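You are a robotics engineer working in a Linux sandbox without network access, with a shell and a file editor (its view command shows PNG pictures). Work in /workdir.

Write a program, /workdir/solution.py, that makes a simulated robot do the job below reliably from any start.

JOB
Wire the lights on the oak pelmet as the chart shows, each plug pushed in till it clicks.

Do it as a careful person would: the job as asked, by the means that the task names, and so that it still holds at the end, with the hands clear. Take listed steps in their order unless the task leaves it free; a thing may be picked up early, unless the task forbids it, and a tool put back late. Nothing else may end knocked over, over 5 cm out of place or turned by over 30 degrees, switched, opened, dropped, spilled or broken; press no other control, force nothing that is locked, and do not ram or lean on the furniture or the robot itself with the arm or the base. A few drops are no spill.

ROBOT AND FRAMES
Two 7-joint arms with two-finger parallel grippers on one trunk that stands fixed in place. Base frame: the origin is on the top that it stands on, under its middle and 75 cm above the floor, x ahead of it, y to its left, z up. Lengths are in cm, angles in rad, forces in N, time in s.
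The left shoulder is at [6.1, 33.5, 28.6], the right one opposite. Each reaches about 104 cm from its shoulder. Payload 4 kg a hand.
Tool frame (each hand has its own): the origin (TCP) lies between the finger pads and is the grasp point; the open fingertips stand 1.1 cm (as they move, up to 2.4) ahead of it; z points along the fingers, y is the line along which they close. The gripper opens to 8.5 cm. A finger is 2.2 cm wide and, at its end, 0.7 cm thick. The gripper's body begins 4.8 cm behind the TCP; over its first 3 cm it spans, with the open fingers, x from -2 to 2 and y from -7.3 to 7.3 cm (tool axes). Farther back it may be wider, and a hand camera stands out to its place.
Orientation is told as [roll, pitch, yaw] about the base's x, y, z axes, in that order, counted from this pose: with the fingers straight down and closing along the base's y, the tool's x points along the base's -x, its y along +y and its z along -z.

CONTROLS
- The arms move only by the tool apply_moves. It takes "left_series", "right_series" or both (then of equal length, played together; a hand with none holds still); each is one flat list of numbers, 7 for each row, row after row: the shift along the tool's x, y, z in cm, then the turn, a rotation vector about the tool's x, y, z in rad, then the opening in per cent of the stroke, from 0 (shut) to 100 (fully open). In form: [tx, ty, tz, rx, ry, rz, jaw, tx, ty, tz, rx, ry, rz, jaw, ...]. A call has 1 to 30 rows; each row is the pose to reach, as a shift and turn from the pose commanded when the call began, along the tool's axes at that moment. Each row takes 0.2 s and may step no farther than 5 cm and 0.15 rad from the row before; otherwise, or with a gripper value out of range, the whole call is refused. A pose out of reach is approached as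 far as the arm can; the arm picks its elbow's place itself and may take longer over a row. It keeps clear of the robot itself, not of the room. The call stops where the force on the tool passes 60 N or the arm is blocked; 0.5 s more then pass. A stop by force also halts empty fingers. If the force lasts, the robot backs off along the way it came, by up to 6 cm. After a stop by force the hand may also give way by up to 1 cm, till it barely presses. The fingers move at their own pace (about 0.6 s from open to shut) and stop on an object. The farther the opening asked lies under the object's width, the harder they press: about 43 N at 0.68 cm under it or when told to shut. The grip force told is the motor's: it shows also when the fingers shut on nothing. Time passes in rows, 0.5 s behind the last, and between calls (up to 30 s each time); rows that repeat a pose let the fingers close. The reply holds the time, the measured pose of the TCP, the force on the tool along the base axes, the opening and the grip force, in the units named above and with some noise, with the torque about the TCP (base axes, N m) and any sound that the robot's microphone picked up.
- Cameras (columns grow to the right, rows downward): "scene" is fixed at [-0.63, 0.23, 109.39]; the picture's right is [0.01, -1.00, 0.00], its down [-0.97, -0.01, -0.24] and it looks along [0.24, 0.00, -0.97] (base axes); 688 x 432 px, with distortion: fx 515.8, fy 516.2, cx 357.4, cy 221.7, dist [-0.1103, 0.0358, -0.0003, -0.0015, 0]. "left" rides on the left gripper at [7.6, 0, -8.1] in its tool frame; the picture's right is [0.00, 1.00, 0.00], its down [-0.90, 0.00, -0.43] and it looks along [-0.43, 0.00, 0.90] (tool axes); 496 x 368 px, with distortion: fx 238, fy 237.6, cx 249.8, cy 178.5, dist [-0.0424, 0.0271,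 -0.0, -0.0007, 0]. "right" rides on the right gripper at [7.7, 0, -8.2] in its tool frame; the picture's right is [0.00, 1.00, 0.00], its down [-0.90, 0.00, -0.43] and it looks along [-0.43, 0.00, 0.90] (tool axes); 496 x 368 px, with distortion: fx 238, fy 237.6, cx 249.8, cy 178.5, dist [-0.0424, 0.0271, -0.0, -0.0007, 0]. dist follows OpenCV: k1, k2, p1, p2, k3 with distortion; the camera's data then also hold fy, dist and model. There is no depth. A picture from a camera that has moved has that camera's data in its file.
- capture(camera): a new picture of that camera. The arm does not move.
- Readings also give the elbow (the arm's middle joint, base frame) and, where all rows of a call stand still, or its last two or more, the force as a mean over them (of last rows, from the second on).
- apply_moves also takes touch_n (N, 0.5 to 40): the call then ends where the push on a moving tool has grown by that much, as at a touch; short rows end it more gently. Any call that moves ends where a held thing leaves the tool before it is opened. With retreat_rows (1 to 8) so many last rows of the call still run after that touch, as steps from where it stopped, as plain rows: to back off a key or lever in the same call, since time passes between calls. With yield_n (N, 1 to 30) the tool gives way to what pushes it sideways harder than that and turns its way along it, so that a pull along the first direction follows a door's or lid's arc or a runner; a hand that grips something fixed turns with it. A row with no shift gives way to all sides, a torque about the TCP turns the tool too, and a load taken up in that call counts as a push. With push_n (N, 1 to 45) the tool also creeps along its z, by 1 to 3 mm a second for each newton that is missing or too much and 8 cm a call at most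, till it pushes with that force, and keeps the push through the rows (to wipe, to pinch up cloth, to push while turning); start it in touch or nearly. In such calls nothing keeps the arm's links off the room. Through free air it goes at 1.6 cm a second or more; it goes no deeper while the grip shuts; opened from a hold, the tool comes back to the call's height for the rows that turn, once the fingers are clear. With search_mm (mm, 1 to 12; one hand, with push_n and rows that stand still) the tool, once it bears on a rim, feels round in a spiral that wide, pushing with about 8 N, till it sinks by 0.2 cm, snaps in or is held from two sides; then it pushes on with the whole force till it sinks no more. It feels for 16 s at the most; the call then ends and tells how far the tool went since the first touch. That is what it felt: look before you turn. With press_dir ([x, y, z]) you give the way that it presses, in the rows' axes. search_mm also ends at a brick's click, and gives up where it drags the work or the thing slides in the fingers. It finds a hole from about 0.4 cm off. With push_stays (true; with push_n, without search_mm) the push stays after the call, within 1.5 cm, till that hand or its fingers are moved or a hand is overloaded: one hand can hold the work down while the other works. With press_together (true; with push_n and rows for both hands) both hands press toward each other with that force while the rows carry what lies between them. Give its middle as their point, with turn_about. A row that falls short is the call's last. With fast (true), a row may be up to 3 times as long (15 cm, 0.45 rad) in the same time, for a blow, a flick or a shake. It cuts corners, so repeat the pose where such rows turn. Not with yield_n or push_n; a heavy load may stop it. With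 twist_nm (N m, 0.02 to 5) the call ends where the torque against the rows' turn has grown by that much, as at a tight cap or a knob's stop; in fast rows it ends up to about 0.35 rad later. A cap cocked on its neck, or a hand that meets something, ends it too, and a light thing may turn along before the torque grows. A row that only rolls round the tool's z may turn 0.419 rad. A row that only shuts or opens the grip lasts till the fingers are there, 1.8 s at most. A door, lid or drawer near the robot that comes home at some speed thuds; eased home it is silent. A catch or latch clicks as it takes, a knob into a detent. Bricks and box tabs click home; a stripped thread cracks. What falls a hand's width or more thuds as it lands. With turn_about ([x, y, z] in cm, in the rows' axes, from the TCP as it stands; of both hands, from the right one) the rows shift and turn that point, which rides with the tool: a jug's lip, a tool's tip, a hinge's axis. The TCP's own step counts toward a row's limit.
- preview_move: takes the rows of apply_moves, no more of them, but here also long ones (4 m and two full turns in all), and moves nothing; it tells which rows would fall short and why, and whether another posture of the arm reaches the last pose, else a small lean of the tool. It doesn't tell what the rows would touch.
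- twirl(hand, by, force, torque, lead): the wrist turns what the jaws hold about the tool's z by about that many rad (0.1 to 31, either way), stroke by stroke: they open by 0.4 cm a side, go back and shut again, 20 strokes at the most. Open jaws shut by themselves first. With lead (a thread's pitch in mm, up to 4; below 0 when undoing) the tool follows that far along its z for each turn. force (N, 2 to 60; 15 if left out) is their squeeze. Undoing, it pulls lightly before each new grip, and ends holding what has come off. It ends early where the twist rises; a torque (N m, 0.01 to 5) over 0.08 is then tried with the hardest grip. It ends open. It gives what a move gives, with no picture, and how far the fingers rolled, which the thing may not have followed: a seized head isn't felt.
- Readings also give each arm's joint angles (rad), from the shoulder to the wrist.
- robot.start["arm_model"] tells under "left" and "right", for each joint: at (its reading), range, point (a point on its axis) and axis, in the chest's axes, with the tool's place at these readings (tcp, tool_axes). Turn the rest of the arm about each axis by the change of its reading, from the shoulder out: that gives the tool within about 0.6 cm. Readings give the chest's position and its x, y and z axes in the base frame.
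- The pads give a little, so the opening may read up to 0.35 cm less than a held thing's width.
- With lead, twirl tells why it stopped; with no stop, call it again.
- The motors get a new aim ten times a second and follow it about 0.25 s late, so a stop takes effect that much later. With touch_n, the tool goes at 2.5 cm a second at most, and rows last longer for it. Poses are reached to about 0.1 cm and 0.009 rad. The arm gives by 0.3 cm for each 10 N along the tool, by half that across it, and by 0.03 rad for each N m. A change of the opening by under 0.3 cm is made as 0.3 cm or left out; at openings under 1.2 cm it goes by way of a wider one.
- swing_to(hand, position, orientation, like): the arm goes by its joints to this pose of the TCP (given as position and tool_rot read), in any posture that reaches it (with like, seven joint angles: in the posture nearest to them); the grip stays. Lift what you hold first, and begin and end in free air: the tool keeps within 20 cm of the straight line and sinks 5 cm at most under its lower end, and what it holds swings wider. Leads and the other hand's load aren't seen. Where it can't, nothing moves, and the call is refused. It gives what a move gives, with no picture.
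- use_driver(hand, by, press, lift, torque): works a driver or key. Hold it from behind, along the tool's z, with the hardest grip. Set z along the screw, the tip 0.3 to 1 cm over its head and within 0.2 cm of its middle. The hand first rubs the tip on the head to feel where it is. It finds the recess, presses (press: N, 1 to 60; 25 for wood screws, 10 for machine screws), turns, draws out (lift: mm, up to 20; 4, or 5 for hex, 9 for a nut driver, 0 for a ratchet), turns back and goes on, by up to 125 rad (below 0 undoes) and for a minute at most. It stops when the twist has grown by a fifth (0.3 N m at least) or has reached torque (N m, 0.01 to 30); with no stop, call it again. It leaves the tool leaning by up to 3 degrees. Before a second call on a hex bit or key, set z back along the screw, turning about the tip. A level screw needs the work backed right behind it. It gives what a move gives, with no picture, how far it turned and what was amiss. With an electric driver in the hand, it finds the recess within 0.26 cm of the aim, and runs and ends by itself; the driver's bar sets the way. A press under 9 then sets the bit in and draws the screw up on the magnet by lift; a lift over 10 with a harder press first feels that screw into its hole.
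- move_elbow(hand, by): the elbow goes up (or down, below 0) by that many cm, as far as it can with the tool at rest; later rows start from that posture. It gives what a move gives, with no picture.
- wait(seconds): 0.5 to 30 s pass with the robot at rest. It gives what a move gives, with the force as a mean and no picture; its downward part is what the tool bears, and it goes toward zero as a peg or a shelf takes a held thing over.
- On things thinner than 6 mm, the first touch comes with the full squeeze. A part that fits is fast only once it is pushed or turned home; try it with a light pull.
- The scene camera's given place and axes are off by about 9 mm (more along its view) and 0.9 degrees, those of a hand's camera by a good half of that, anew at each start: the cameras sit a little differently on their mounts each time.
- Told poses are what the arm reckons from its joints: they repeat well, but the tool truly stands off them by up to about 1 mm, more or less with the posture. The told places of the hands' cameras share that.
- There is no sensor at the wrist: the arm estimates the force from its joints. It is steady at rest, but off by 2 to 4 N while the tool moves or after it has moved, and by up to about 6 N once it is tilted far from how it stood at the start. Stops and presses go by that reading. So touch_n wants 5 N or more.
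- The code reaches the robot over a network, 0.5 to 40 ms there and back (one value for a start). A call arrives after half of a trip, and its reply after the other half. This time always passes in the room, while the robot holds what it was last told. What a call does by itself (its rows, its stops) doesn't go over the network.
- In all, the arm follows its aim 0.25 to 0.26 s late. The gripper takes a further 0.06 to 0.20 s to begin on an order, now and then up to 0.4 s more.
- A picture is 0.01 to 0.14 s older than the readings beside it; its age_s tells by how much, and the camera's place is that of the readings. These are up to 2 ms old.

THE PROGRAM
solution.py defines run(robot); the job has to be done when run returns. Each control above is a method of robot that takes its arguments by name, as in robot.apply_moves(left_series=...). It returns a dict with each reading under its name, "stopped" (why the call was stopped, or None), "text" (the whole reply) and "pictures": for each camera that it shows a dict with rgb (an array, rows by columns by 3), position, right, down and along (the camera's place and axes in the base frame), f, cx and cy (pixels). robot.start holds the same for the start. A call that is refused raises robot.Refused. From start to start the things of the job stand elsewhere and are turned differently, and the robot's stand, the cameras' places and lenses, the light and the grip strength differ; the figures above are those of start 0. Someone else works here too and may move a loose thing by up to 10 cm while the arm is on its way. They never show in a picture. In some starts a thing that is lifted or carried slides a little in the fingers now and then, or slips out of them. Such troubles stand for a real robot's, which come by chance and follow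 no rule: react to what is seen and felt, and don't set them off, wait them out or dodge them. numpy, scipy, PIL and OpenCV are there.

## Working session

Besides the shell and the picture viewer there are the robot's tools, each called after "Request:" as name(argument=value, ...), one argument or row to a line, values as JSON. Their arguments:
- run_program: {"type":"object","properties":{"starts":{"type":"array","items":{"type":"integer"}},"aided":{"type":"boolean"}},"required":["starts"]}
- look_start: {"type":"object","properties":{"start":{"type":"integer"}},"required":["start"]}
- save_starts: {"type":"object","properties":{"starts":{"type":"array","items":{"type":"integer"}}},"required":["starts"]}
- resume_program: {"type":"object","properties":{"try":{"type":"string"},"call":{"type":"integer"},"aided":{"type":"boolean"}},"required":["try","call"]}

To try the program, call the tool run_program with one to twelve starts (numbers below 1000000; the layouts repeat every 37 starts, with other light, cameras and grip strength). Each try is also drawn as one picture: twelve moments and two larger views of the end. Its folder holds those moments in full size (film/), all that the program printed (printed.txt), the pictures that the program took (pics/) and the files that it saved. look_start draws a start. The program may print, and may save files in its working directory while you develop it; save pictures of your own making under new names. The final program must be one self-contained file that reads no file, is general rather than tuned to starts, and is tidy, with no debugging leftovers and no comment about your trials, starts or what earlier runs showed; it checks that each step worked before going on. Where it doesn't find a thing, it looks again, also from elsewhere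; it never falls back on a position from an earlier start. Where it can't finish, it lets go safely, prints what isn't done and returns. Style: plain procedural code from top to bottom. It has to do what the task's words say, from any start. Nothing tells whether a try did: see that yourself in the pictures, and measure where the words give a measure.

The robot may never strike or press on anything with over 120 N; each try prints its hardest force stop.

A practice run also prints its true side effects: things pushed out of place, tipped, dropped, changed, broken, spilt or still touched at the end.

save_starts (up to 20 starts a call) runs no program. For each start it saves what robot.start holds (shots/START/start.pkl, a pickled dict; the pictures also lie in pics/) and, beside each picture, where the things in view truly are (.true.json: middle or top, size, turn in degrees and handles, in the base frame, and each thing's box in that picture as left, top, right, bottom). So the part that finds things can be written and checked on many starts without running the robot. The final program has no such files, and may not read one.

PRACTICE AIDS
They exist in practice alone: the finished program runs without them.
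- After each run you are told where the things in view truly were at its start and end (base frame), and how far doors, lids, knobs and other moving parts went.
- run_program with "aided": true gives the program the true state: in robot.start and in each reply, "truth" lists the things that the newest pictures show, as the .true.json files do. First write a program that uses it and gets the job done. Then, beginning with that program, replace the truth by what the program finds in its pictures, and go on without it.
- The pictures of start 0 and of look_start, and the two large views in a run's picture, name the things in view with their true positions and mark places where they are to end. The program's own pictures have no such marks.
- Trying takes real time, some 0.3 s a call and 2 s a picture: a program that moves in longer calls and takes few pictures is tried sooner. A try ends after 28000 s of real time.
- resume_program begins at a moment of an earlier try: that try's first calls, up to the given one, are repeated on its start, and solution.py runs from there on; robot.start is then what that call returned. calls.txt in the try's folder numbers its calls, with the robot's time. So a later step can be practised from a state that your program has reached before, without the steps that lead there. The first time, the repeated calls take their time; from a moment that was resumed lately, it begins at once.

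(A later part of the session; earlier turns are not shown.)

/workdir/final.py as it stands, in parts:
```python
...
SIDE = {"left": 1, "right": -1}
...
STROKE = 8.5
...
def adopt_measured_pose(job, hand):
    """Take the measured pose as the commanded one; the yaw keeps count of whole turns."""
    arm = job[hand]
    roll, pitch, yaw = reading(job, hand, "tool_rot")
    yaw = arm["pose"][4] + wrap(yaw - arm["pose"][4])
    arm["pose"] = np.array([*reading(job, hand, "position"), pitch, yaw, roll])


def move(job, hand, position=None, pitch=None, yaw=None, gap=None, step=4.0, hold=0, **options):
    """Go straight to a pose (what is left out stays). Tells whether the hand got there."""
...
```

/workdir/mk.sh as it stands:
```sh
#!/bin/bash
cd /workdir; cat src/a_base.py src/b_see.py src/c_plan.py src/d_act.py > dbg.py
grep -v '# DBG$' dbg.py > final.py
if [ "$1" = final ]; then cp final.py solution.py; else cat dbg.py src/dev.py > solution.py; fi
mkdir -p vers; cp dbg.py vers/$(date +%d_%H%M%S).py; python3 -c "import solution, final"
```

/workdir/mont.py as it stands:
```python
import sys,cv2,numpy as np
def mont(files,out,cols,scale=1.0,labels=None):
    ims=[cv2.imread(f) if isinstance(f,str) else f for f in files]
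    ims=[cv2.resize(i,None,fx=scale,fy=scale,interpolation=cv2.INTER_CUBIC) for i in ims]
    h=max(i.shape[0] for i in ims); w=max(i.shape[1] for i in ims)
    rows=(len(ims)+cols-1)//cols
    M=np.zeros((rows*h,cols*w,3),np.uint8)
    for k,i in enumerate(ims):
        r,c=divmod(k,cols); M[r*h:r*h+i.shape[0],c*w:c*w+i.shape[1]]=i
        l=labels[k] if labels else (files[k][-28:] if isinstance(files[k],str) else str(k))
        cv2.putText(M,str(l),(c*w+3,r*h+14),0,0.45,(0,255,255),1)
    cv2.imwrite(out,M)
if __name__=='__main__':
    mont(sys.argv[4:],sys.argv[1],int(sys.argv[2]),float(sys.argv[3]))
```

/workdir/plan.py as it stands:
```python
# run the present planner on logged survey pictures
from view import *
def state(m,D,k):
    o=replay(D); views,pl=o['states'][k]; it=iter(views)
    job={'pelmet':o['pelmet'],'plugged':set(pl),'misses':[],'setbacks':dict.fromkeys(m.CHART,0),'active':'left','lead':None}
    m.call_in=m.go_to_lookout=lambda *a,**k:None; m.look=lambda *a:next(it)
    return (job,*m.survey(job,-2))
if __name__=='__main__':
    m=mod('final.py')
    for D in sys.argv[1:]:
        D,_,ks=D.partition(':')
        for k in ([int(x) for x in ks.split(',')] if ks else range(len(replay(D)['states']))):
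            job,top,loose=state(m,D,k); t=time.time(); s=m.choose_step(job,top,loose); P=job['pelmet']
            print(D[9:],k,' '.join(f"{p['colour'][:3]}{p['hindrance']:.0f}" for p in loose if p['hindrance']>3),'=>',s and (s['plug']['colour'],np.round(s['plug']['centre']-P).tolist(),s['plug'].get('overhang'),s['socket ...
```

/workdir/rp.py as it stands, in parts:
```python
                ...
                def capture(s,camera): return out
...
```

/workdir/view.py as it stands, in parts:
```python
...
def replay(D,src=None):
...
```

Request:
run_program(
  starts=[76,83,89,93,94,95,99,100,103,104,105,106],
)

```text
start 76: the program ran to its end; ended at 607 s after 396 calls; force stops 0; side effects: none; picture: runs/019_start76/film.png
truly, at the start (base frame, cm): black lead middle [28.6, 41.8, 0.7]; black plug middle [30.6, 37.5, 0.7], turned -86.0 degrees; red lead middle [26.0, 27.8, 0.3]; red plug middle [34.0, 31.3, 0.7], turned -94.0 degrees; red plug middle [33.5, 23.3, 0.7], turned -94.0 degrees; white lead middle [21.0, 10.5, 0.3]; white plug middle [30.4, 17.4, 0.7], turned -94.0 degrees; white plug middle [29.3, 2.4, 0.7], turned -94.0 degrees; blue lead middle [21.6, -14.5, 0.3]; blue plug middle [33.7, -11.1, 0.7], turned -117.0 degrees; blue plug middle [26.1, -26.3, 0.7], turned -117.0 degrees; yellow lead middle [26.9, -26.1, 0.3]; yellow plug middle [35.1, -23.1, 0.7], turned -98.0 degrees; yellow plug middle [34.0, -31.1, 0.7], turned -98.0 degrees; wiring chart middle [61.7, 34.2, 12.1], turned -91.0 degrees; sealant gun middle [72.5, -4.0, 12.6], turned -180.0 degrees
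truly, at the end (base frame, cm): black lead middle [31.3, 38.8, 1.6]; black plug middle [38.1, 34.3, 3.1], turned -90.0 degrees; red lead middle [30.6, 12.6, 1.9]; red plug middle [38.1, 17.5, 3.1], turned -90.0 degrees; red plug middle [38.1, 7.7, 3.1], turned -90.0 degrees; white lead middle [30.0, 20.9, 1.9]; white plug middle [38.1, 30.7, 3.1], turned -90.0 degrees; white plug middle [38.1, 11.1, 3.1], turned -90.0 degrees; blue lead middle [31.6, -13.2, 2.0]; blue plug middle [38.1, 0.9, 3.1], turned -89.0 degrees; blue plug middle [38.0, -27.5, 3.1], turned -90.0 degrees; yellow lead middle [30.8, -0.5, 1.4]; yellow plug middle [38.1, 4.3, 3.1], turned -90.0 degrees; yellow plug middle [38.1, -5.5, 3.1], turned -90.0 degrees; coin cup middle [32.1, -50.9, 2.7], turned -89.0 degrees; coin cup middle [23.5, -50.9, 2.7], turned -90.0 degrees
red aside l; DIN l; white aside r; S1 l; L1 l; SIN l; DOUT l; S2 r^; L2 r; S3 r^; L3 l; Done: all nine plugs are seen to be home.

start 83: the program ran to its end; ended at 594 s after 372 calls; force stops 0; side effects: none; picture: runs/019_start83/film.png
truly, at the start (base frame, cm): black lead middle [29.5, 43.9, 0.7]; black plug middle [33.4, 37.7, 0.7], turned -91.0 degrees; red lead middle [17.4, 36.8, 0.3]; red plug middle [26.2, 36.2, 0.7], turned -121.0 degrees; red plug middle [22.0, 29.3, 0.7], turned -121.0 degrees; white lead middle [21.8, 1.7, 0.3]; white plug middle [27.6, 11.8, 0.7], turned -70.0 degrees; white plug middle [32.7, -2.4, 0.7], turned -70.0 degrees; blue lead middle [21.5, -3.3, 0.4]; blue plug middle [32.4, 3.2, 0.7], turned -102.0 degrees; blue plug middle [29.0, -13.5, 0.7], turned -102.0 degrees; yellow lead middle [20.6, -20.8, 0.3]; yellow plug middle [28.5, -17.0, 0.7],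 turned -92.0 degrees; yellow plug middle [28.2, -25.0, 0.7], turned -92.0 degrees; wiring chart middle [63.4, 40.1, 12.1], turned -91.0 degrees; sealant gun middle [72.5, 1.0, 12.6], turned -180.0 degrees
truly, at the end (base frame, cm): black lead middle [31.3, 43.7, 1.4]; black plug middle [38.1, 39.3, 3.0], turned -90.0 degrees; red lead middle [30.6, 17.6, 1.8]; red plug middle [38.1, 22.5, 3.1], turned -90.0 degrees; red plug middle [38.1, 12.7, 3.1], turned -90.0 degrees; white lead middle [30.2, 26.0, 1.4]; white plug middle [38.1, 35.7, 3.0], turned -90.0 degrees; white plug middle [38.1, 16.1, 3.1], turned -90.0 degrees; blue lead middle [31.7, -8.3, 1.7]; blue plug middle [38.1, 5.9, 3.1], turned -89.0 degrees; blue plug middle [38.1, -22.5, 3.1], turned -90.0 degrees; yellow lead middle [30.6, 4.4, 1.9]; yellow plug middle [38.1, 9.3, 3.1], turned -90.0 degrees; yellow plug middle [38.1, -0.5, 3.1], turned -90.0 degrees; cash drawer case middle [33.9, -66.5, 3.0], turned -90.0 degrees; coin cup middle [32.1, -45.9, 2.7], turned -89.0 degrees
DIN l; white aside l; S1 r; L1 l; DOUT l^; SIN r; S3 l; S2 l^; L2 r; L3 r; Done: all nine plugs are seen to be home.

start 89: the program ran to its end; ended at 498 s after 344 calls; force stops 0; side effects: none; picture: runs/019_start89/film.png
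truly, at the start (base frame, cm): black lead middle [24.6, 36.5, 0.7]; black plug middle [28.7, 31.9, 0.7], turned -96.0 degrees; red lead middle [9.4, 19.1, 0.3]; red plug middle [16.2, 24.8, 0.7], turned -77.0 degrees; red plug middle [17.9, 16.9, 0.7], turned -77.0 degrees; white lead middle [21.2, 10.0, 0.3]; white plug middle [30.1, 17.5, 0.7], turned -90.0 degrees; white plug middle [30.0, 2.5, 0.7], turned -90.0 degrees; blue lead middle [11.9, -16.3, 0.3]; blue plug middle [21.0, -7.6, 0.7], turned -89.0 degrees; blue plug middle [21.4, -24.6, 0.7], turned -89.0 degrees; yellow lead middle [21.0, -26.1, 0.3]; yellow plug middle [29.7, -25.2, 0.7], turned -112.0 degrees; yellow plug middle [26.8, -32.6, 0.7], turned -112.0 degrees; sealant gun middle [67.5, -9.0, 12.6], turned 180.0 degrees; wiring chart middle [57.0, 29.5, 12.1], turned -90.0 degrees
truly, at the end (base frame, cm): black lead middle [26.3, 33.5, 1.5]; black plug middle [33.1, 29.3, 3.1], turned -90.0 degrees; red lead middle [25.4, 7.6, 2.2]; red plug middle [33.1, 12.5, 3.1], turned -90.0 degrees; red plug middle [33.0, 2.7, 3.1], turned -90.0 degrees; white lead middle [25.1, 15.9, 1.6]; white plug middle [33.1, 25.7, 3.1], turned -90.0 degrees; white plug middle [33.1, 6.1, 3.1], turned -90.0 degrees; blue lead middle [26.8, -18.3, 1.9]; blue plug middle [33.1, -4.1, 3.1], turned -90.0 degrees; blue plug middle [33.1, -32.5, 3.1], turned -90.0 degrees; yellow lead middle [25.8, -5.5, 1.6]; yellow plug middle [33.1, -0.7, 3.1], turned -90.0 degrees; yellow plug middle [33.1, -10.5, 3.1], turned -91.0 degrees; coin cup middle [27.1, -55.9, 2.7], turned -89.0 degrees; brass edge pull middle [35.9, -55.7, 2.3], turned -90.0 degrees
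DIN l; SIN l; S1 r; L1 r; DOUT l; S3 l; S2 r^; L2 l; L3 r; Done: all nine plugs are seen to be home.

start 93: the program ran to its end; ended at 550 s after 365 calls; force stops 0; side effects: none; picture: runs/019_start93/film.png
truly, at the start (base frame, cm): black lead middle [29.7, 23.2, 0.7]; black plug middle [33.8, 16.6, 0.7], turned -92.0 degrees; red lead middle [18.6, 1.4, 0.4]; red plug middle [25.8, 6.4, 0.7], turned -82.0 degrees; red plug middle [26.8, -1.6, 0.7], turned -83.0 degrees; white lead middle [24.3, -4.5, 0.3]; white plug middle [33.1, 3.0, 0.7], turned -90.0 degrees; white plug middle [33.1, -12.0, 0.7], turned -90.0 degrees; blue lead middle [20.7, -22.1, 0.3]; blue plug middle [31.6, -15.7, 0.7], turned -102.0 degrees; blue plug middle [28.2, -32.4, 0.7], turned -102.0 degrees; yellow lead middle [20.5, -41.8, 0.3]; yellow plug middle [27.7, -36.8, 0.7], turned -83.0 degrees; yellow plug middle [28.7, -44.8, 0.7], turned -83.0 degrees; wiring chart middle [62.4, 19.5, 12.1], turned -90.0 degrees; note clip middle [42.6, -50.0, 3.4], turned -90.0 degrees
truly, at the end (base frame, cm): black lead middle [31.3, 23.7, 1.5]; black plug middle [38.0, 19.3, 3.1], turned -90.0 degrees; red lead middle [30.6, -2.5, 1.5]; red plug middle [38.1, 2.5, 3.0], turned -90.0 degrees; red plug middle [38.0, -7.3, 3.1], turned -90.0 degrees; white lead middle [30.1, 5.9, 1.7]; white plug middle [38.1, 15.7, 3.1], turned -90.0 degrees; white plug middle [38.1, -3.9, 3.1], turned -90.0 degrees; blue lead middle [31.7, -28.3, 1.8]; blue plug middle [38.1, -14.1, 3.1], turned -89.0 degrees; blue plug middle [38.1, -42.5, 3.1], turned -90.0 degrees; yellow lead middle [30.8, -15.6, 1.6]; yellow plug middle [38.1, -10.7, 3.1], turned -90.0 degrees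; yellow plug middle [38.1, -20.5, 3.1], turned -90.0 degrees; coin cup middle [32.1, -58.7, 2.7], turned -92.0 degrees; coin cup middle [23.5, -58.7, 2.7], turned -87.0 degrees
DIN l; white aside l; S1 r^; L1 l; SIN l; DOUT l; S3 r; S2 r^; L2 l; L3 r; Done: all nine plugs are seen to be home.

start 94: the program ran to its end; ended at 522 s after 367 calls; force stops 0; side effects: none; picture: runs/019_start94/film.png
truly, at the start (base frame, cm): black lead middle [29.2, 31.0, 0.7]; black plug middle [32.8, 25.8, 0.7], turned -97.0 degrees; red lead middle [22.5, 18.3, 0.3]; red plug middle [31.0, 20.1, 0.7], turned -105.0 degrees; red plug middle [28.9, 12.4, 0.7], turned -105.0 degrees; white lead middle [13.9, 4.2, 0.3]; white plug middle [24.9, 7.8, 0.7], turned -112.0 degrees; white plug middle [19.2, -6.1, 0.7], turned -112.0 degrees; blue lead middle [21.1, -17.9, 0.3]; blue plug middle [31.2, -10.3, 0.7], turned -95.0 degrees; blue plug middle [29.6, -27.2, 0.7], turned -95.0 degrees; yellow lead middle [21.2, -35.2, 0.3]; yellow plug middle [29.4, -32.4, 0.7], turned -99.0 degrees; yellow plug middle [28.2, -40.3, 0.7], turned -99.0 degrees; note clip middle [42.6, -45.0, 3.4], turned -90.0 degrees; sealant gun middle [72.5, -14.0, 12.6], turned 180.0 degrees
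truly, at the end (base frame, cm): black lead middle [31.3, 28.5, 1.5]; black plug middle [38.1, 24.3, 3.1], turned -90.0 degrees; red lead middle [30.5, 2.6, 2.0]; red plug middle [38.1, 7.5, 3.2], turned -90.0 degrees; red plug middle [38.0, -2.3, 3.1], turned -90.0 degrees; white lead middle [30.0, 10.8, 1.9]; white plug middle [38.1, 20.7, 3.0], turned -90.0 degrees; white plug middle [38.1, 1.1, 3.1], turned -90.0 degrees; blue lead middle [31.8, -23.3, 1.8]; blue plug middle [38.1, -9.1, 3.1], turned -90.0 degrees; blue plug middle [38.1, -37.5, 3.1], turned -90.0 degrees; yellow lead middle [30.7, -10.7, 1.5]; yellow plug middle [38.1, -5.7, 3.1], turned -90.0 degrees; yellow plug middle [38.0, -15.5, 3.1], turned -90.0 degrees; coin cup middle [32.1, -60.9, 2.7], turned -89.0 degrees; coin cup middle [32.1, -53.7, 2.7], turned -92.0 degrees
red aside l; DIN l; S1 l; L1 l; DOUT l; SIN r; S3 l; S2 r^; L2 l; L3 r; Done: all nine plugs are seen to be home.

start 95: the program ran to its end; ended at 584 s after 375 calls; force stops 0; side effects: none; picture: runs/019_start95/film.png
truly, at the start (base frame, cm): black lead middle [24.5, 41.7, 0.7]; black plug middle [28.5, 37.4, 0.7], turned -93.0 degrees; red lead middle [15.1, 25.3, 0.3]; red plug middle [20.6, 32.0, 0.7], turned -67.0 degrees; red plug middle [23.8, 24.7, 0.7], turned -67.0 degrees; white lead middle [15.6, 5.3, 0.3]; white plug middle [17.8, 16.7, 0.7], turned -52.0 degrees; white plug middle [27.2, 5.0, 0.7], turned -52.0 degrees; blue lead middle [11.7, -16.4, 0.3]; blue plug middle [21.5, -8.5, 0.7], turned -93.0 degrees; blue plug middle [20.5, -25.4, 0.7], turned -93.0 degrees; yellow lead middle [20.8, -22.0, 0.3]; yellow plug middle [26.1, -14.6, 0.7], turned -69.0 degrees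; yellow plug middle [29.0, -22.1, 0.7], turned -69.0 degrees; wiring chart middle [57.4, 34.5, 12.1], turned -90.0 degrees; sealant gun middle [67.5, -4.0, 12.6], turned -180.0 degrees
truly, at the end (base frame, cm): black lead middle [26.3, 38.5, 1.5]; black plug middle [33.0, 34.3, 3.1], turned -90.0 degrees; red lead middle [25.5, 12.6, 2.1]; red plug middle [33.1, 17.5, 3.1], turned -90.0 degrees; red plug middle [33.1, 7.7, 3.1], turned -90.0 degrees; white lead middle [25.1, 20.9, 1.6]; white plug middle [33.1, 30.7, 3.1], turned -90.0 degrees; white plug middle [33.1, 11.1, 3.1], turned -90.0 degrees; blue lead middle [26.6, -13.2, 2.3]; blue plug middle [33.1, -27.5, 3.1], turned 90.0 degrees; blue plug middle [33.1, 0.9, 3.0], turned 91.0 degrees; yellow lead middle [25.8, -1.3, 1.6]; yellow plug middle [33.1, 4.3, 3.0], turned -90.0 degrees; yellow plug middle [33.1, -5.5, 3.1], turned -90.0 degrees; brass edge pull middle [35.9, -50.7, 2.3], turned -90.0 degrees; coin cup middle [27.1, -50.9, 2.7], turned -89.0 degrees
red aside l; DIN l; SIN l; S1 r; L1 r; DOUT l; L2 r^; S2 l; S3 r^; L3 l; Done: all nine plugs are seen to be home.

start 99: the program ran to its end; ended at 508 s after 342 calls; force stops 0; side effects: none; picture: runs/019_start99/film.png
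truly, at the start (base frame, cm): black lead middle [29.2, 45.1, 0.7]; black plug middle [32.9, 40.1, 0.7], turned -90.0 degrees; red lead middle [20.3, 33.8, 0.3]; red plug middle [28.8, 35.8, 0.7], turned -104.0 degrees; red plug middle [26.9, 28.1, 0.7], turned -104.0 degrees; white lead middle [12.8, 13.7, 0.3]; white plug middle [19.9, 22.9, 0.7], turned -78.0 degrees; white plug middle [23.0, 8.2, 0.7], turned -78.0 degrees; blue lead middle [20.7, -3.1, 0.3]; blue plug middle [29.5, 6.0, 0.7], turned -86.0 degrees; blue plug middle [30.6, -11.0, 0.7], turned -86.0 degrees; yellow lead middle [24.8, -25.3, 0.3]; yellow plug middle [30.0, -18.3, 0.7], turned -63.0 degrees; yellow plug middle [33.6, -25.5, 0.7], turned -63.0 degrees; wiring chart middle [60.4, 39.4, 12.1], turned -88.0 degrees; note clip middle [42.6, -30.0, 3.4], turned -90.0 degrees
truly, at the end (base frame, cm): black lead middle [31.3, 43.5, 1.5]; black plug middle [38.1, 39.3, 3.1], turned -90.0 degrees; red lead middle [30.5, 17.6, 1.9]; red plug middle [38.1, 22.5, 3.1], turned -90.0 degrees; red plug middle [38.0, 12.7, 3.1], turned -90.0 degrees; white lead middle [30.0, 25.9, 1.9]; white plug middle [38.1, 35.7, 3.1], turned -90.0 degrees; blue lead middle [31.7, -8.3, 1.8]; blue plug middle [38.1, 5.9, 3.1], turned -90.0 degrees; blue plug middle [38.1, -22.5, 3.1], turned -90.0 degrees; yellow lead middle [30.8, 4.5, 1.6]; yellow plug middle [38.1, 9.3, 3.1], turned -90.0 degrees; yellow plug middle [38.1, -0.5, 3.1], turned -90.0 degrees; cash drawer case middle [33.9, -66.5, 3.0], turned -90.0 degrees; coin cup middle [32.1, -45.9, 2.7], turned -89.0 degrees; coin cup middle [23.5, -45.9, 2.7], turned -90.0 degrees
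DIN l; S1 l; L1 l; DOUT l; SIN r; S3 l; S2 r^; L2 r; L3 r; Done: all nine plugs are seen to be home.

start 100: the program ran to its end; ended at 568 s after 370 calls; force stops 0; side effects: none; picture: runs/019_start100/film.png
truly, at the start (base frame, cm): black lead middle [24.1, 38.7, 0.7]; black plug middle [27.3, 32.9, 0.7], turned -84.0 degrees; red lead middle [14.1, 23.1, 0.3]; red plug middle [20.2, 29.5, 0.7], turned -71.0 degrees; red plug middle [22.8, 21.9, 0.7], turned -71.0 degrees; white lead middle [10.7, 1.7, 0.3]; white plug middle [20.5, 7.8, 0.7], turned -98.0 degrees; white plug middle [18.3, -7.0, 0.7], turned -98.0 degrees; blue lead middle [18.4, -6.5, 0.3]; blue plug middle [28.8, 0.6, 0.7], turned -98.0 degrees; blue plug middle [26.5, -16.3, 0.7], turned -98.0 degrees; yellow lead middle [21.7, -25.5, 0.3]; yellow plug middle [30.0, -22.8, 0.7], turned -100.0 degrees; yellow plug middle [28.6, -30.7, 0.7], turned -100.0 degrees; wiring chart middle [57.4, 34.5, 12.1], turned -90.0 degrees; note clip middle [37.6, -35.0, 3.4], turned -90.0 degrees
truly, at the end (base frame, cm): black lead middle [26.3, 38.7, 1.6]; black plug middle [33.1, 34.3, 3.1], turned -90.0 degrees; red lead middle [25.6, 12.6, 1.7]; red plug middle [33.1, 17.5, 3.0], turned -90.0 degrees; red plug middle [33.1, 7.7, 3.1], turned -90.0 degrees; white lead middle [25.2, 21.0, 1.4]; white plug middle [33.1, 30.7, 3.1], turned -90.0 degrees; white plug middle [33.1, 11.1, 3.1], turned -90.0 degrees; blue lead middle [26.8, -13.3, 1.8]; blue plug middle [33.1, 0.9, 3.1], turned -90.0 degrees; blue plug middle [33.1, -27.5, 3.1], turned -90.0 degrees; yellow lead middle [25.8, -0.7, 1.6]; yellow plug middle [33.1, 4.3, 3.1], turned -90.0 degrees; yellow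 plug middle [33.1, -5.5, 3.1], turned -90.0 degrees; brass edge pull middle [35.9, -50.7, 2.3], turned -90.0 degrees; coin cup middle [27.1, -50.9, 2.7], turned -89.0 degrees
DIN l; white aside l; S1 r; L1 r; DOUT r^; SIN r; S3 l; S2 r^; L2 r; L3 r; Done: all nine plugs are seen to be home.

start 103: the program ran to its end; ended at 563 s after 350 calls; force stops 0; side effects: none; picture: runs/019_start103/film.png
truly, at the start (base frame, cm): black lead middle [29.0, 32.9, 0.7]; black plug middle [31.5, 28.3, 0.7], turned -98.0 degrees; red lead middle [19.0, 15.5, 0.3]; red plug middle [26.9, 19.0, 0.7], turned -93.0 degrees; red plug middle [26.5, 11.0, 0.7], turned -93.0 degrees; white lead middle [15.6, -7.0, 0.3]; white plug middle [24.4, 0.6, 0.7], turned -89.0 degrees; white plug middle [24.6, -14.4, 0.7], turned -89.0 degrees; blue lead middle [17.5, -28.2, 0.4]; blue plug middle [25.8, -18.6, 0.7], turned -82.0 degrees; blue plug middle [27.8, -35.5, 0.7], turned -84.0 degrees; yellow lead middle [23.1, -35.0, 0.3]; yellow plug middle [31.1, -31.5, 0.7], turned -94.0 degrees; yellow plug middle [30.6, -39.5, 0.7], turned -93.0 degrees; note clip middle [42.6, -45.0, 3.4], turned -90.0 degrees; upstand sample middle [73.0, -35.0, 12.5], turned -180.0 degrees
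truly, at the end (base frame, cm): black lead middle [31.3, 28.6, 1.5]; black plug middle [38.1, 24.3, 3.1], turned -90.0 degrees; red lead middle [30.5, 2.6, 1.9]; red plug middle [38.0, 7.5, 3.1], turned -90.0 degrees; red plug middle [38.1, -2.3, 3.1], turned -90.0 degrees; white lead middle [30.0, 10.9, 1.9]; white plug middle [38.1, 20.7, 3.1], turned -90.0 degrees; white plug middle [38.1, 1.1, 3.1], turned -90.0 degrees; blue lead middle [31.9, -23.4, 1.4]; blue plug middle [38.0, -9.1, 3.1], turned -90.0 degrees; blue plug middle [38.1, -37.5, 3.1], turned -90.0 degrees; yellow lead middle [30.8, -10.7, 1.6]; yellow plug middle [38.1, -5.7, 3.1], turned -90.0 degrees; yellow plug middle [38.1, -15.5, 3.1], turned -90.0 degrees; coin cup middle [32.1, -60.9, 2.7], turned -89.0 degrees; coin cup middle [32.1, -53.7, 2.7], turned -92.0 degrees
DIN l; S1 l; L1 l; DOUT l; SIN r; L2 r^; S2 l; L3 r^; S3 l; Done: all nine plugs are seen to be home.

start 104: the program ran to its end; ended at 560 s after 366 calls; force stops 0; side effects: none; picture: runs/019_start104/film.png
truly, at the start (base frame, cm): black lead middle [24.0, 30.1, 0.7]; black plug middle [27.2, 24.6, 0.7], turned -93.0 degrees; red lead middle [13.3, 18.1, 0.3]; red plug middle [22.0, 18.2, 0.7], turned -117.0 degrees; red plug middle [18.4, 11.0, 0.7], turned -117.0 degrees; white lead middle [16.5, -6.3, 0.3]; white plug middle [27.8, -3.8, 0.7], turned -118.0 degrees; white plug middle [20.8, -17.1, 0.7], turned -118.0 degrees; blue lead middle [20.6, -23.0, 0.3]; blue plug middle [30.0, -19.7, 0.7], turned -103.0 degrees; blue plug middle [26.2, -36.2, 0.7], turned -103.0 degrees; yellow lead middle [21.3, -36.3, 0.3]; yellow plug middle [28.8, -31.8, 0.7], turned -86.0 degrees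; yellow plug middle [29.3, -39.8, 0.7], turned -86.0 degrees; note clip middle [37.6, -45.0, 3.4], turned -90.0 degrees; wiring chart middle [55.8, 24.2, 12.1], turned -88.0 degrees
truly, at the end (base frame, cm): black lead middle [26.4, 28.5, 1.6]; black plug middle [33.1, 24.3, 3.1], turned -90.0 degrees; red lead middle [25.6, 2.6, 1.7]; red plug middle [33.0, 7.5, 3.1], turned -90.0 degrees; red plug middle [33.1, -2.3, 3.1], turned -90.0 degrees; white lead middle [25.2, 10.9, 1.6]; white plug middle [33.1, 20.7, 3.1], turned -90.0 degrees; white plug middle [33.1, 1.1, 3.1], turned -90.0 degrees; blue lead middle [26.8, -22.7, 2.0]; blue plug middle [33.0, -9.1, 3.1], turned -89.0 degrees; blue plug middle [33.1, -37.5, 3.2], turned -90.0 degrees; yellow lead middle [25.9, -10.5, 1.5]; yellow plug middle [33.1, -5.7, 3.1], turned -90.0 degrees; yellow plug middle [33.1, -15.5, 3.1], turned -90.0 degrees; note clip middle [37.6, -55.0, 3.4], turned -90.0 degrees; brass edge pull middle [35.9, -60.7, 2.3], turned -90.0 degrees
DIN l; white aside l; S1 l; L1 l; DOUT l^; SIN l; S3 r; S2 r^; L2 l; L3 r; Done: all nine plugs are seen to be home.

start 105: the program ran to its end; ended at 532 s after 350 calls; force stops 0; side effects: none; picture: runs/019_start105/film.png
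truly, at the start (base frame, cm): black lead middle [29.6, 41.6, 0.7]; black plug middle [33.7, 37.7, 0.7], turned -90.0 degrees; red lead middle [15.8, 21.0, 0.3]; red plug middle [21.0, 28.0, 0.7], turned -64.0 degrees; red plug middle [24.6, 20.8, 0.7], turned -64.0 degrees; white lead middle [16.1, 1.9, 0.3]; white plug middle [22.9, 11.3, 0.7], turned -76.0 degrees; white plug middle [26.4, -3.3, 0.7], turned -76.0 degrees; blue lead middle [17.4, -19.1, 0.3]; blue plug middle [26.6, -10.4, 0.7], turned -89.0 degrees; blue plug middle [27.0, -27.4, 0.7], turned -89.0 degrees; yellow lead middle [25.5, -19.9, 0.3]; yellow plug middle [32.0, -14.0, 0.7], turned -75.0 degrees; yellow plug middle [34.0, -21.7, 0.7], turned -75.0 degrees; wiring chart middle [60.0, 34.5, 12.1], turned -93.0 degrees; note clip middle [42.6, -35.0, 3.4], turned -90.0 degrees
truly, at the end (base frame, cm): black lead middle [31.3, 38.5, 1.5]; black plug middle [38.0, 34.3, 3.1], turned -90.0 degrees; red lead middle [30.6, 12.6, 1.8]; red plug middle [38.1, 17.5, 3.1], turned -90.0 degrees; red plug middle [38.1, 7.7, 3.1], turned -90.0 degrees; white lead middle [30.0, 20.9, 1.9]; white plug middle [38.1, 30.7, 3.1], turned -90.0 degrees; white plug middle [38.1, 11.1, 3.1], turned -90.0 degrees; blue lead middle [31.7, -13.3, 1.9]; blue plug middle [38.1, 0.9, 3.0], turned -90.0 degrees; blue plug middle [38.1, -27.5, 3.1], turned -91.0 degrees; yellow lead middle [30.6, -0.7, 1.7]; yellow plug middle [38.0, 4.3, 3.1], turned -90.0 degrees; yellow plug middle [38.1, -5.5, 3.2], turned -90.0 degrees; coin cup middle [32.1, -50.9, 2.7], turned -89.0 degrees; coin cup middle [23.5, -50.9, 2.7], turned -90.0 degrees
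DIN l; S1 r; L1 r; DOUT l; SIN r; S2 l; L2 r; L3 r^; S3 l; Done: all nine plugs are seen to be home.

start 106: the program ran to its end; ended at 614 s after 416 calls; force stops 0; side effects: none; picture: runs/019_start106/film.png
truly, at the start (base frame, cm): black lead middle [28.8, 32.2, 0.7]; black plug middle [31.3, 28.0, 0.7], turned -90.0 degrees; red lead middle [23.4, 15.5, 0.3]; red plug middle [30.8, 20.1, 0.7], turned -85.0 degrees; red plug middle [31.5, 12.1, 0.7], turned -85.0 degrees; white lead middle [19.9, 2.1, 0.3]; white plug middle [31.1, 5.3, 0.7], turned -115.0 degrees; white plug middle [24.9, -8.4, 0.7], turned -115.0 degrees; blue lead middle [16.8, -27.5, 0.3]; blue plug middle [27.2, -20.4, 0.7], turned -98.0 degrees; blue plug middle [24.9, -37.2, 0.7], turned -98.0 degrees; yellow lead middle [27.4, -35.1, 0.3]; yellow plug middle [35.1, -30.2, 0.7], turned -89.0 degrees; yellow plug middle [35.3, -38.2, 0.7], turned -89.0 degrees; note clip middle [42.6, -45.0, 3.4], turned -90.0 degrees; note clip middle [42.6, -50.0, 3.4], turned -90.0 degrees
truly, at the end (base frame, cm): black lead middle [31.4, 28.7, 1.6]; black plug middle [38.1, 24.3, 3.1], turned -90.0 degrees; red lead middle [30.5, 2.6, 1.8]; red plug middle [38.0, 7.5, 3.0], turned -90.0 degrees; red plug middle [38.1, -2.3, 3.1], turned -90.0 degrees; white lead middle [30.0, 10.9, 1.8]; white plug middle [38.0, 20.7, 3.1], turned -90.0 degrees; white plug middle [38.1, 1.1, 3.1], turned -90.0 degrees; blue lead middle [31.8, -23.2, 1.9]; blue plug middle [38.0, -37.5, 3.1], turned 90.0 degrees; blue plug middle [38.1, -9.1, 3.1], turned 90.0 degrees; yellow lead middle [30.6, -11.2, 1.8]; yellow plug middle [38.1, -5.7, 3.2], turned -90.0 degrees; yellow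 plug middle [38.1, -15.5, 3.1], turned -90.0 degrees; coin cup middle [32.1, -60.9, 2.7], turned -89.0 degrees; coin cup middle [32.1, -53.7, 2.7], turned -92.0 degrees
red aside l; DIN l; white aside l; S1 l; L1 l; DOUT l; SIN r; L2 r^; blue aside l; swing; S3 r; S2 r; L3 r; Done: all nine plugs are seen to be home.
```

```bash
cd /workdir; cat > endv.py <<'E'
# the closing look of each run: the three widest of the last check pictures
from view import *
ims=[];lab=[]
for D in sys.argv[1:]:
    P=sorted(glob.glob(f'runs/{D}/pics/*.png'),key=lambda f:int(os.path.basename(f).split('_')[0]))[-9:]
    for f in (P[8],P[4],P[0]):
        ims.append(cv2.imread(f)[::-1,::-1][60:330].copy()); lab.append(D[9:]+' '+os.path.basename(f)[:-4])
mont(ims,'v/b.png',3 if len(ims)<13 else 6,1.0 if len(ims)<13 else 0.64,lab)
E
python3 endv.py 019_start95 019_start99 019_start106; python3 view.py s 019_start106 7 13; python3 - <<'E'
from view import *
print(replay('019_start106')['ev'])
E
```

```text
[(64, 'red aside l'), (95, 'DIN l'), (116, 'white aside l'), (148, 'S1 l'), (179, 'L1 l'), (210, 'DOUT l'), (241, 'SIN r'), (276, 'L2 r^'), (298, 'blue aside l'), (303, 'swing'), (333, 'S3 r'), (364, 'S2 r'), (394, 'L3 r'), (416, 'Done: all nine plugs are seen to be home.')]
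```

View /workdir/v/b.png

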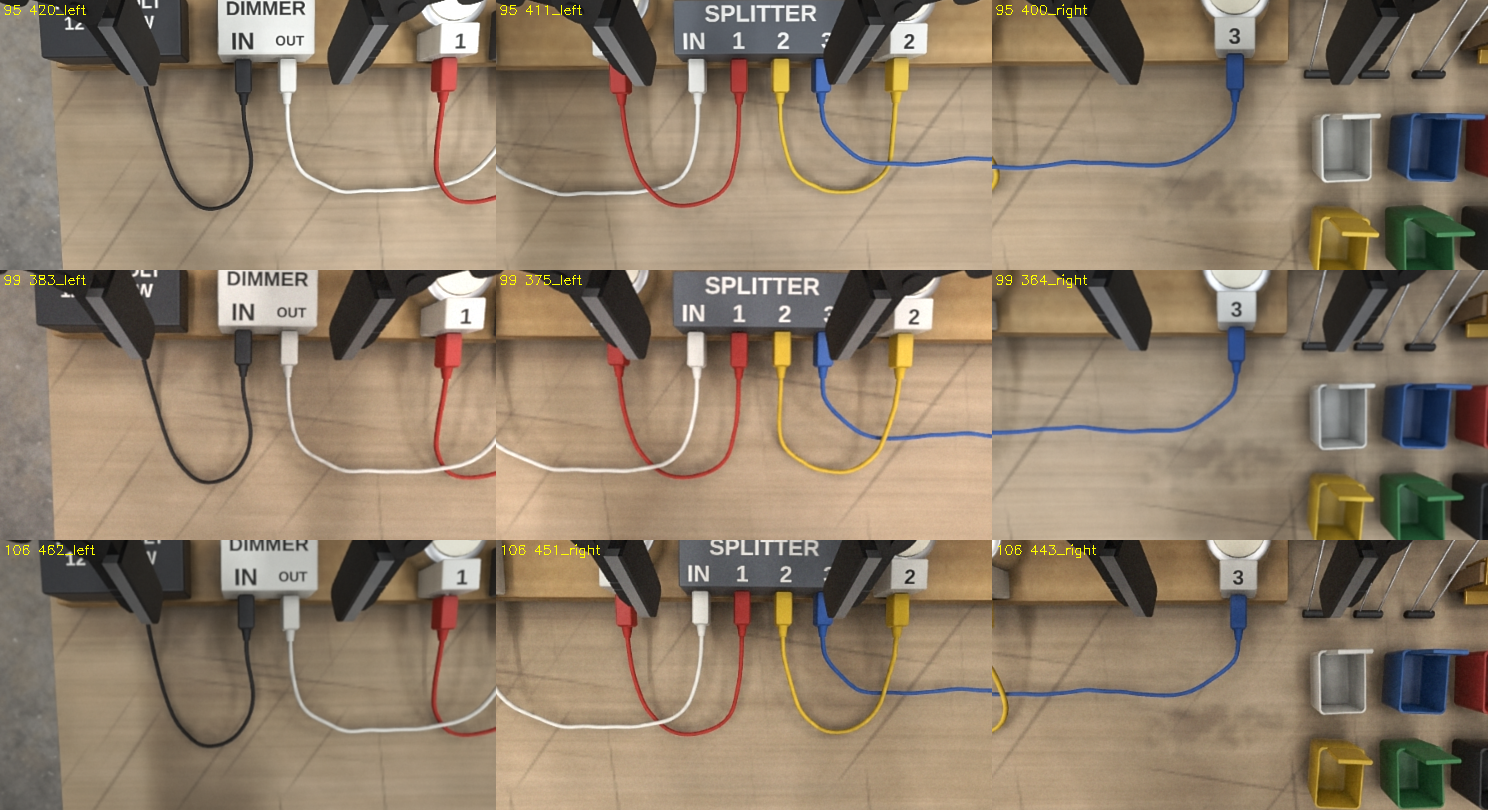

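View /workdir/v/a.png

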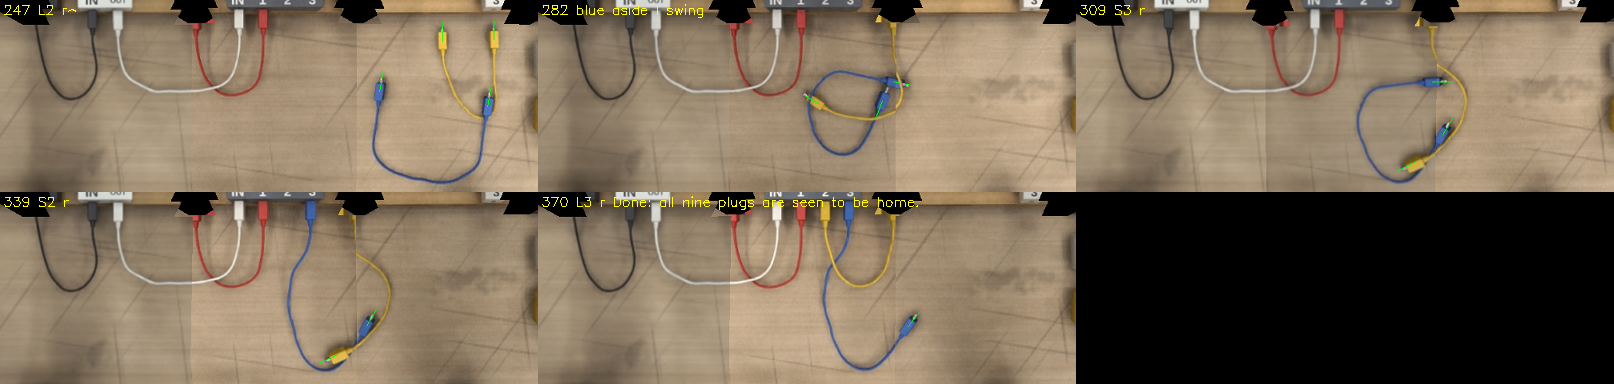

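```bash
cd /workdir; python3 view.py c 019_start106 252 264; sed -n '253,262p' runs/019_start106/calls.txt | cut -c1-150; ls runs | tail -15 | head -4; cat src/dev1.py | head -30
```

```text
252 r [41.51, -42.79, 9.13] [-0.0, 0.08, 0.0] F [0, 2, -1] 8.5
253 cap right []
254 r [34.82, -38.32, 9.61] [-0.0, 0.08, 0.01] F [2, 0, -1] 2.38
255 r [34.69, -38.2, 2.61] [-0.0, 0.08, 0.01] F [1, 2, 0] 2.38
256 r [34.69, -38.2, 2.62] [-0.0, 0.08, 0.01] F [1, 2, 0] 1.4
257 r [34.69, -38.26, 8.16] [0.0, 0.08, 0.02] F [0, 2, -2] 1.4
258 r [29.26, -30.27, 31.6] [0.0, 0.57, 0.0] F [1, 1, -2] 1.4
259 r [25.65, -2.91, 31.63] [0.0, 0.58, -0.8] F [3, 0, 0] 1.4
260 r [26.19, -3.79, 27.65] [0.0, 0.58, -0.8] F [2, 0, 0] 1.4
261 r [31.58, -11.99, 16.71] [0.0, 0.32, -0.8] F [0, 1, -1] 1.4
262 r [33.32, -15.41, 8.14] [0.0, 0.07, -0.0] F [2, 2, 0] 1.4
263 r [35.4, -15.49, 5.07] [0.0, 0.07, -0.0] F [0, 1, 0] 1.4
253 351.9 s capture
254 354.1 s apply_moves
255 357.4 s apply_moves
256 358.5 s apply_moves
257 361.2 s apply_moves
258 371.9 s apply_moves
259 383.4 s apply_moves
260 385.6 s apply_moves
261 392.0 s apply_moves
262 396.2 s apply_moves
015_start84
015_start86
015_start87
019_start100

import pickle as _pk
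class _Proxy:
    def __init__(s,r):
        s.r=r; s.start=r.start; s.Refused=r.Refused; s.n=0; s.f=open('log.pkl','wb'); _pk.dump(('start',{},r.start),s.f)
    def __getattr__(s,name):
        def f(**kw):
            out=getattr(s.r,name)(**kw); _pk.dump((name,kw,out),s.f); s.f.flush(); return out
        return f
def run(robot):
    robot=_Proxy(robot)
    job={"robot":robot,"reply":robot.start,"heard":""}
    for hand in SIDE:
        job[hand]={"pose":np.zeros(6),"gap":STROKE,"parked":False,"mount":np.zeros(6)}
        adopt_measured_pose(job,hand)
    print(find_pelmet(job),job['pelmet'])
    for hand in SIDE:
        print(calibrate(job,hand),job['pelmet'].round(2),job[hand]['mount'].round(3))
    for hand,ys in (('right',(-26,-4)),('left',(4,26))):
        call_in(job,hand)
        for y in ys:
            for x,z,pt in ((-4,19,0.3),(-9,10,0.3)):
                p=np.array([*(job['pelmet']+[x,y]),z])
                if strain(hand,p,pt,0)<np.inf:
                    if not move(job,hand,p,pt,0.0): print('short',hand,p,job['reply']['stopped'])
                    look(job,hand)
    park(job,'left')
```

```bash
cd /workdir; cat > src/dev2.py <<'E'

def run(robot):
    job={"robot":robot,"reply":robot.start,"heard":""}
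    for hand in SIDE:
        job[hand]={"pose":np.zeros(6),"gap":STROKE,"parked":False,"mount":np.zeros(6)}
        adopt_measured_pose(job,hand)
    job['right']['gap']=0.0
    move(job,'left',[30,10,16],0.0,-1.57+3.14) if False else None
    W=[([29.26,-30.27,31.6],0.57,0.0,5),([25.65,-2.91,31.63],0.58,-0.8,5),([31.58,-11.99,16.71],0.32,-0.8,2)]
    for p,pt,yw,n in W:
        a=job['right']['pose'][:5].copy(); b=np.array([*p,pt,yw])
        for k in range(1,n+1):
            q=a+(b-a)*k/n
            move(job,'right',q[:3],q[3],q[4],touch_n=9); robot.capture(camera='scene')
E
cat final.py src/dev2.py > solution.py
```

```text
(no output)
```

Request:
resume_program(
  try="019_start106",
  call=257,
)

```text
start 106: the program ran to its end; ended at 396 s after 24 calls; force stops 0; side effects: pel yellow b is still touched; picture: runs/020_start106/film.png
truly, at the start (base frame, cm): black lead middle [28.8, 32.2, 0.7]; black plug middle [31.3, 28.0, 0.7], turned -90.0 degrees; red lead middle [23.4, 15.5, 0.3]; red plug middle [30.8, 20.1, 0.7], turned -85.0 degrees; red plug middle [31.5, 12.1, 0.7], turned -85.0 degrees; white lead middle [19.9, 2.1, 0.3]; white plug middle [31.1, 5.3, 0.7], turned -115.0 degrees; white plug middle [24.9, -8.4, 0.7], turned -115.0 degrees; blue lead middle [16.8, -27.5, 0.3]; blue plug middle [27.2, -20.4, 0.7], turned -98.0 degrees; blue plug middle [24.9, -37.2, 0.7], turned -98.0 degrees; yellow lead middle [27.4, -35.1, 0.3]; yellow plug middle [35.1, -30.2, 0.7], turned -89.0 degrees; yellow plug middle [35.3, -38.2, 0.7], turned -89.0 degrees; note clip middle [42.6, -45.0, 3.4], turned -90.0 degrees; note clip middle [42.6, -50.0, 3.4], turned -90.0 degrees
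truly, at the end (base frame, cm): black lead middle [31.4, 28.7, 1.6]; black plug middle [38.1, 24.3, 3.1], turned -90.0 degrees; red lead middle [30.5, 2.6, 1.8]; red plug middle [38.0, 7.5, 3.0], turned -90.0 degrees; red plug middle [38.1, -2.3, 3.1], turned -90.0 degrees; white lead middle [30.0, 10.9, 1.8]; white plug middle [38.0, 20.7, 3.1], turned -90.0 degrees; white plug middle [38.1, 1.1, 3.1], turned -90.0 degrees; blue lead middle [23.9, -8.1, 1.9]; blue plug middle [25.8, -14.7, 0.7], turned 60.0 degrees; blue plug middle [28.3, -17.1, 0.7], turned -13.0 degrees; yellow lead middle [22.7, -7.4, 11.2]; yellow plug middle [24.7, -4.0, 1.8], turned 26.0 degrees; yellow plug middle [31.6, -11.9, 14.6], turned -136.0 degrees; note clip middle [42.6, -45.0, 3.4], turned -90.0 degrees; coin cup middle [32.1, -46.5, 2.7], turned -88.0 degrees
```

```bash
cd /workdir; ./mk.sh; python3 - <<'E'
import glob,cv2
from mont import mont
F=sorted(glob.glob('runs/020_start106/pics/*scene.png'))[-12:]
im=cv2.imread(F[0]); print(im.shape,len(F))
mont([cv2.imread(f)[100:400,200:600] for f in F],'v/b.png',4,1.1)
E
```

```text
(432, 688, 3) 12
```

View /workdir/v/b.png

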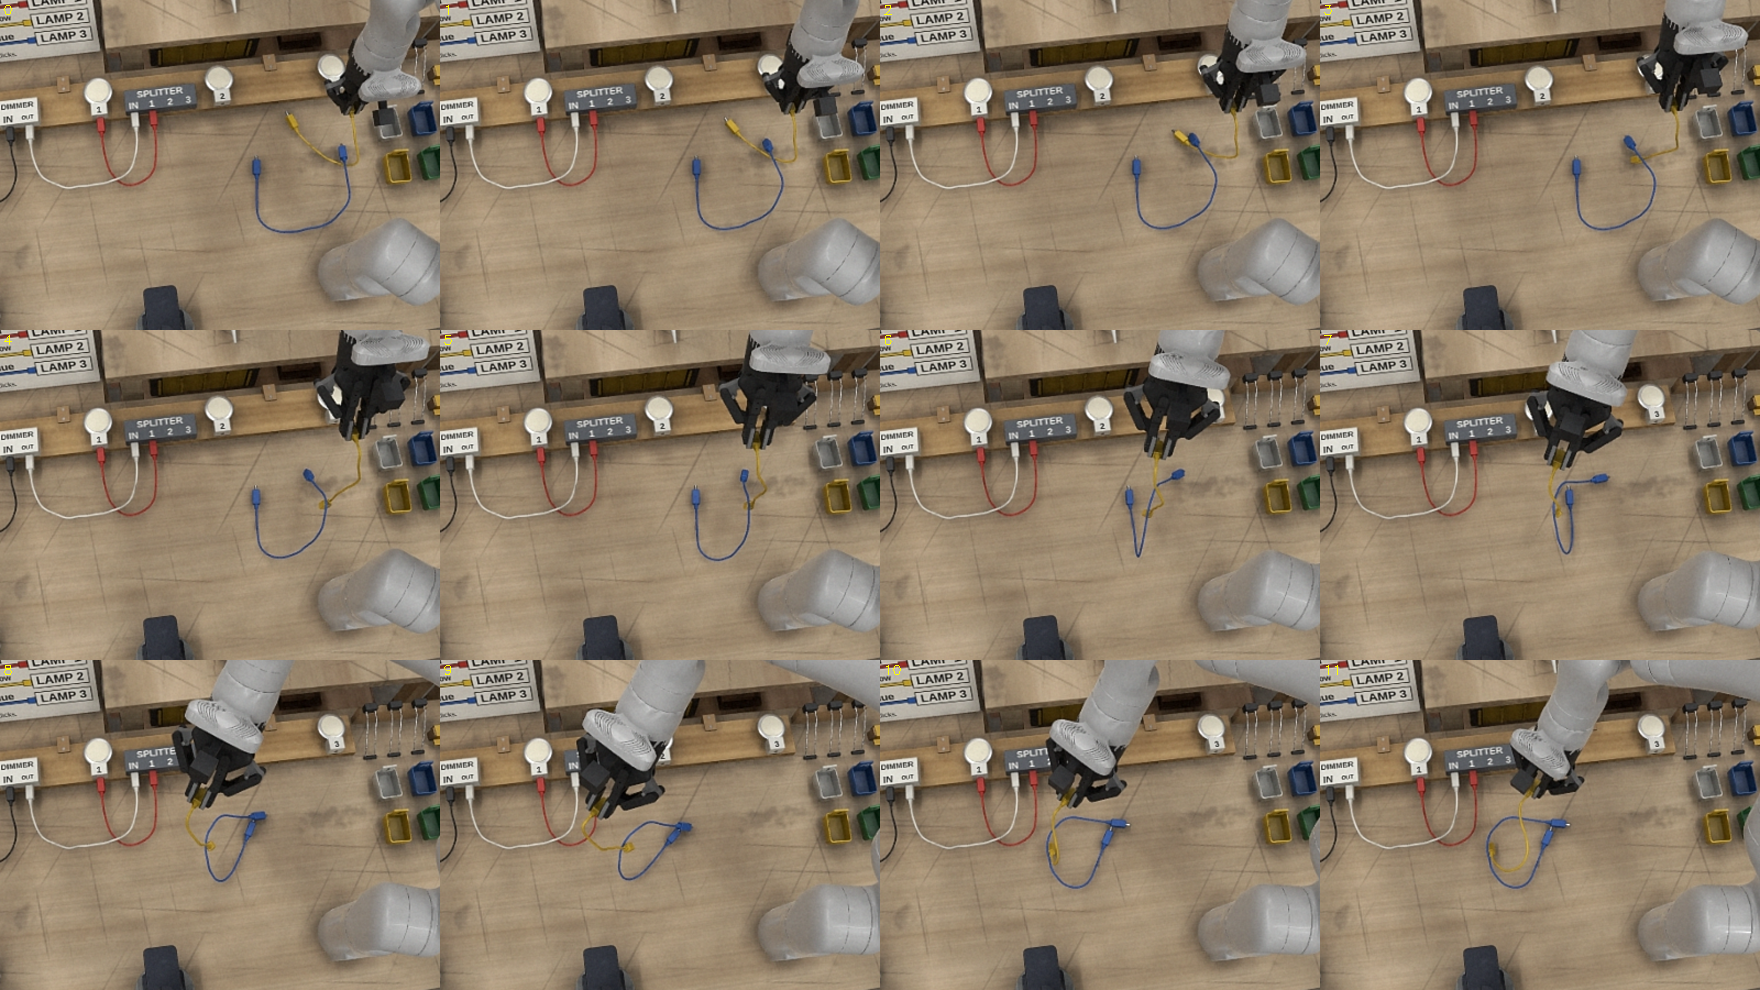

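```bash
cd /workdir; cat > dist.py <<'E'
from plan import *
m=mod('final.py'); rows=[]
def gaps(top,upper,lower):
    s=top['scale']; n,labels,st,_=cv2.connectedComponentsWithStats((top['shares'][lower]>0.4).astype(np.uint8))
    near=sum(cv2.dilate((labels==k).astype(np.uint8),np.ones((2*s-1,2*s-1))) for k in range(1,n) if st[k,4]>0.5*s*s)
    return top['points'][(np.asarray(near)>1)&(top['shares'][upper]>0.5)]
for D in sys.argv[1:]:
    o=replay(D); S=o['surveys']; prev=None; out=[]
    for k in range(len(S)):
        job,top,loose=state(m,D,k)
        if prev:
            t0,l0,txt=prev; w=[x for x in txt.replace('!','').split() if x in ('DIN','DOUT','SIN','S1','S2','S3','L1','L2','L3','red','white','blue','yellow','black')]
            if w:
                c={'DIN':'black','DOUT':'white','SIN':'white','S1':'red','L1':'red','S2':'yellow','L2':'yellow','S3':'blue','L3':'blue'}.get(w[0],w[0])
                for c2 in m.CHART:
                    A=[p for p in l0 if p['colour']==c2]; B=[p for p in loose if p['colour']==c2]
                    if c2==c or not A or not B: continue
                    d=max(min(np.linalg.norm(a['centre']-b['centre']) for b in B) for a in A)
                    g=gaps(t0,c2,c); h=gaps(t0,c,c2)
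                    f=lambda g:round(min(np.linalg.norm(g-a['centre'],axis=1).min() for a in A)) if len(g)>3 else '-'
                    if d>2 or len(g)>3 or len(h)>3: out.append(f"{w[0]}{'^'*('^' in txt)}:{c2[:3]} d{d:.0f} over {f(g)} under {f(h)}")
        prev=top,loose,S[k][2]
    print(D[1:3],D[9:],' | '.join(out))
E
ls runs | grep -E '^(014|015|019)' > /tmp/L; (python3 dist.py $(head -17 /tmp/L) > /tmp/d1 2>&1 & python3 dist.py $(tail -n +18 /tmp/L) > /tmp/d2 2>&1; wait); cat /tmp/d1 /tmp/d2
```

```text
Still running in the background as job /tmp/bash_jobs.1000/110dacc52cc6 (pid 6560).
```

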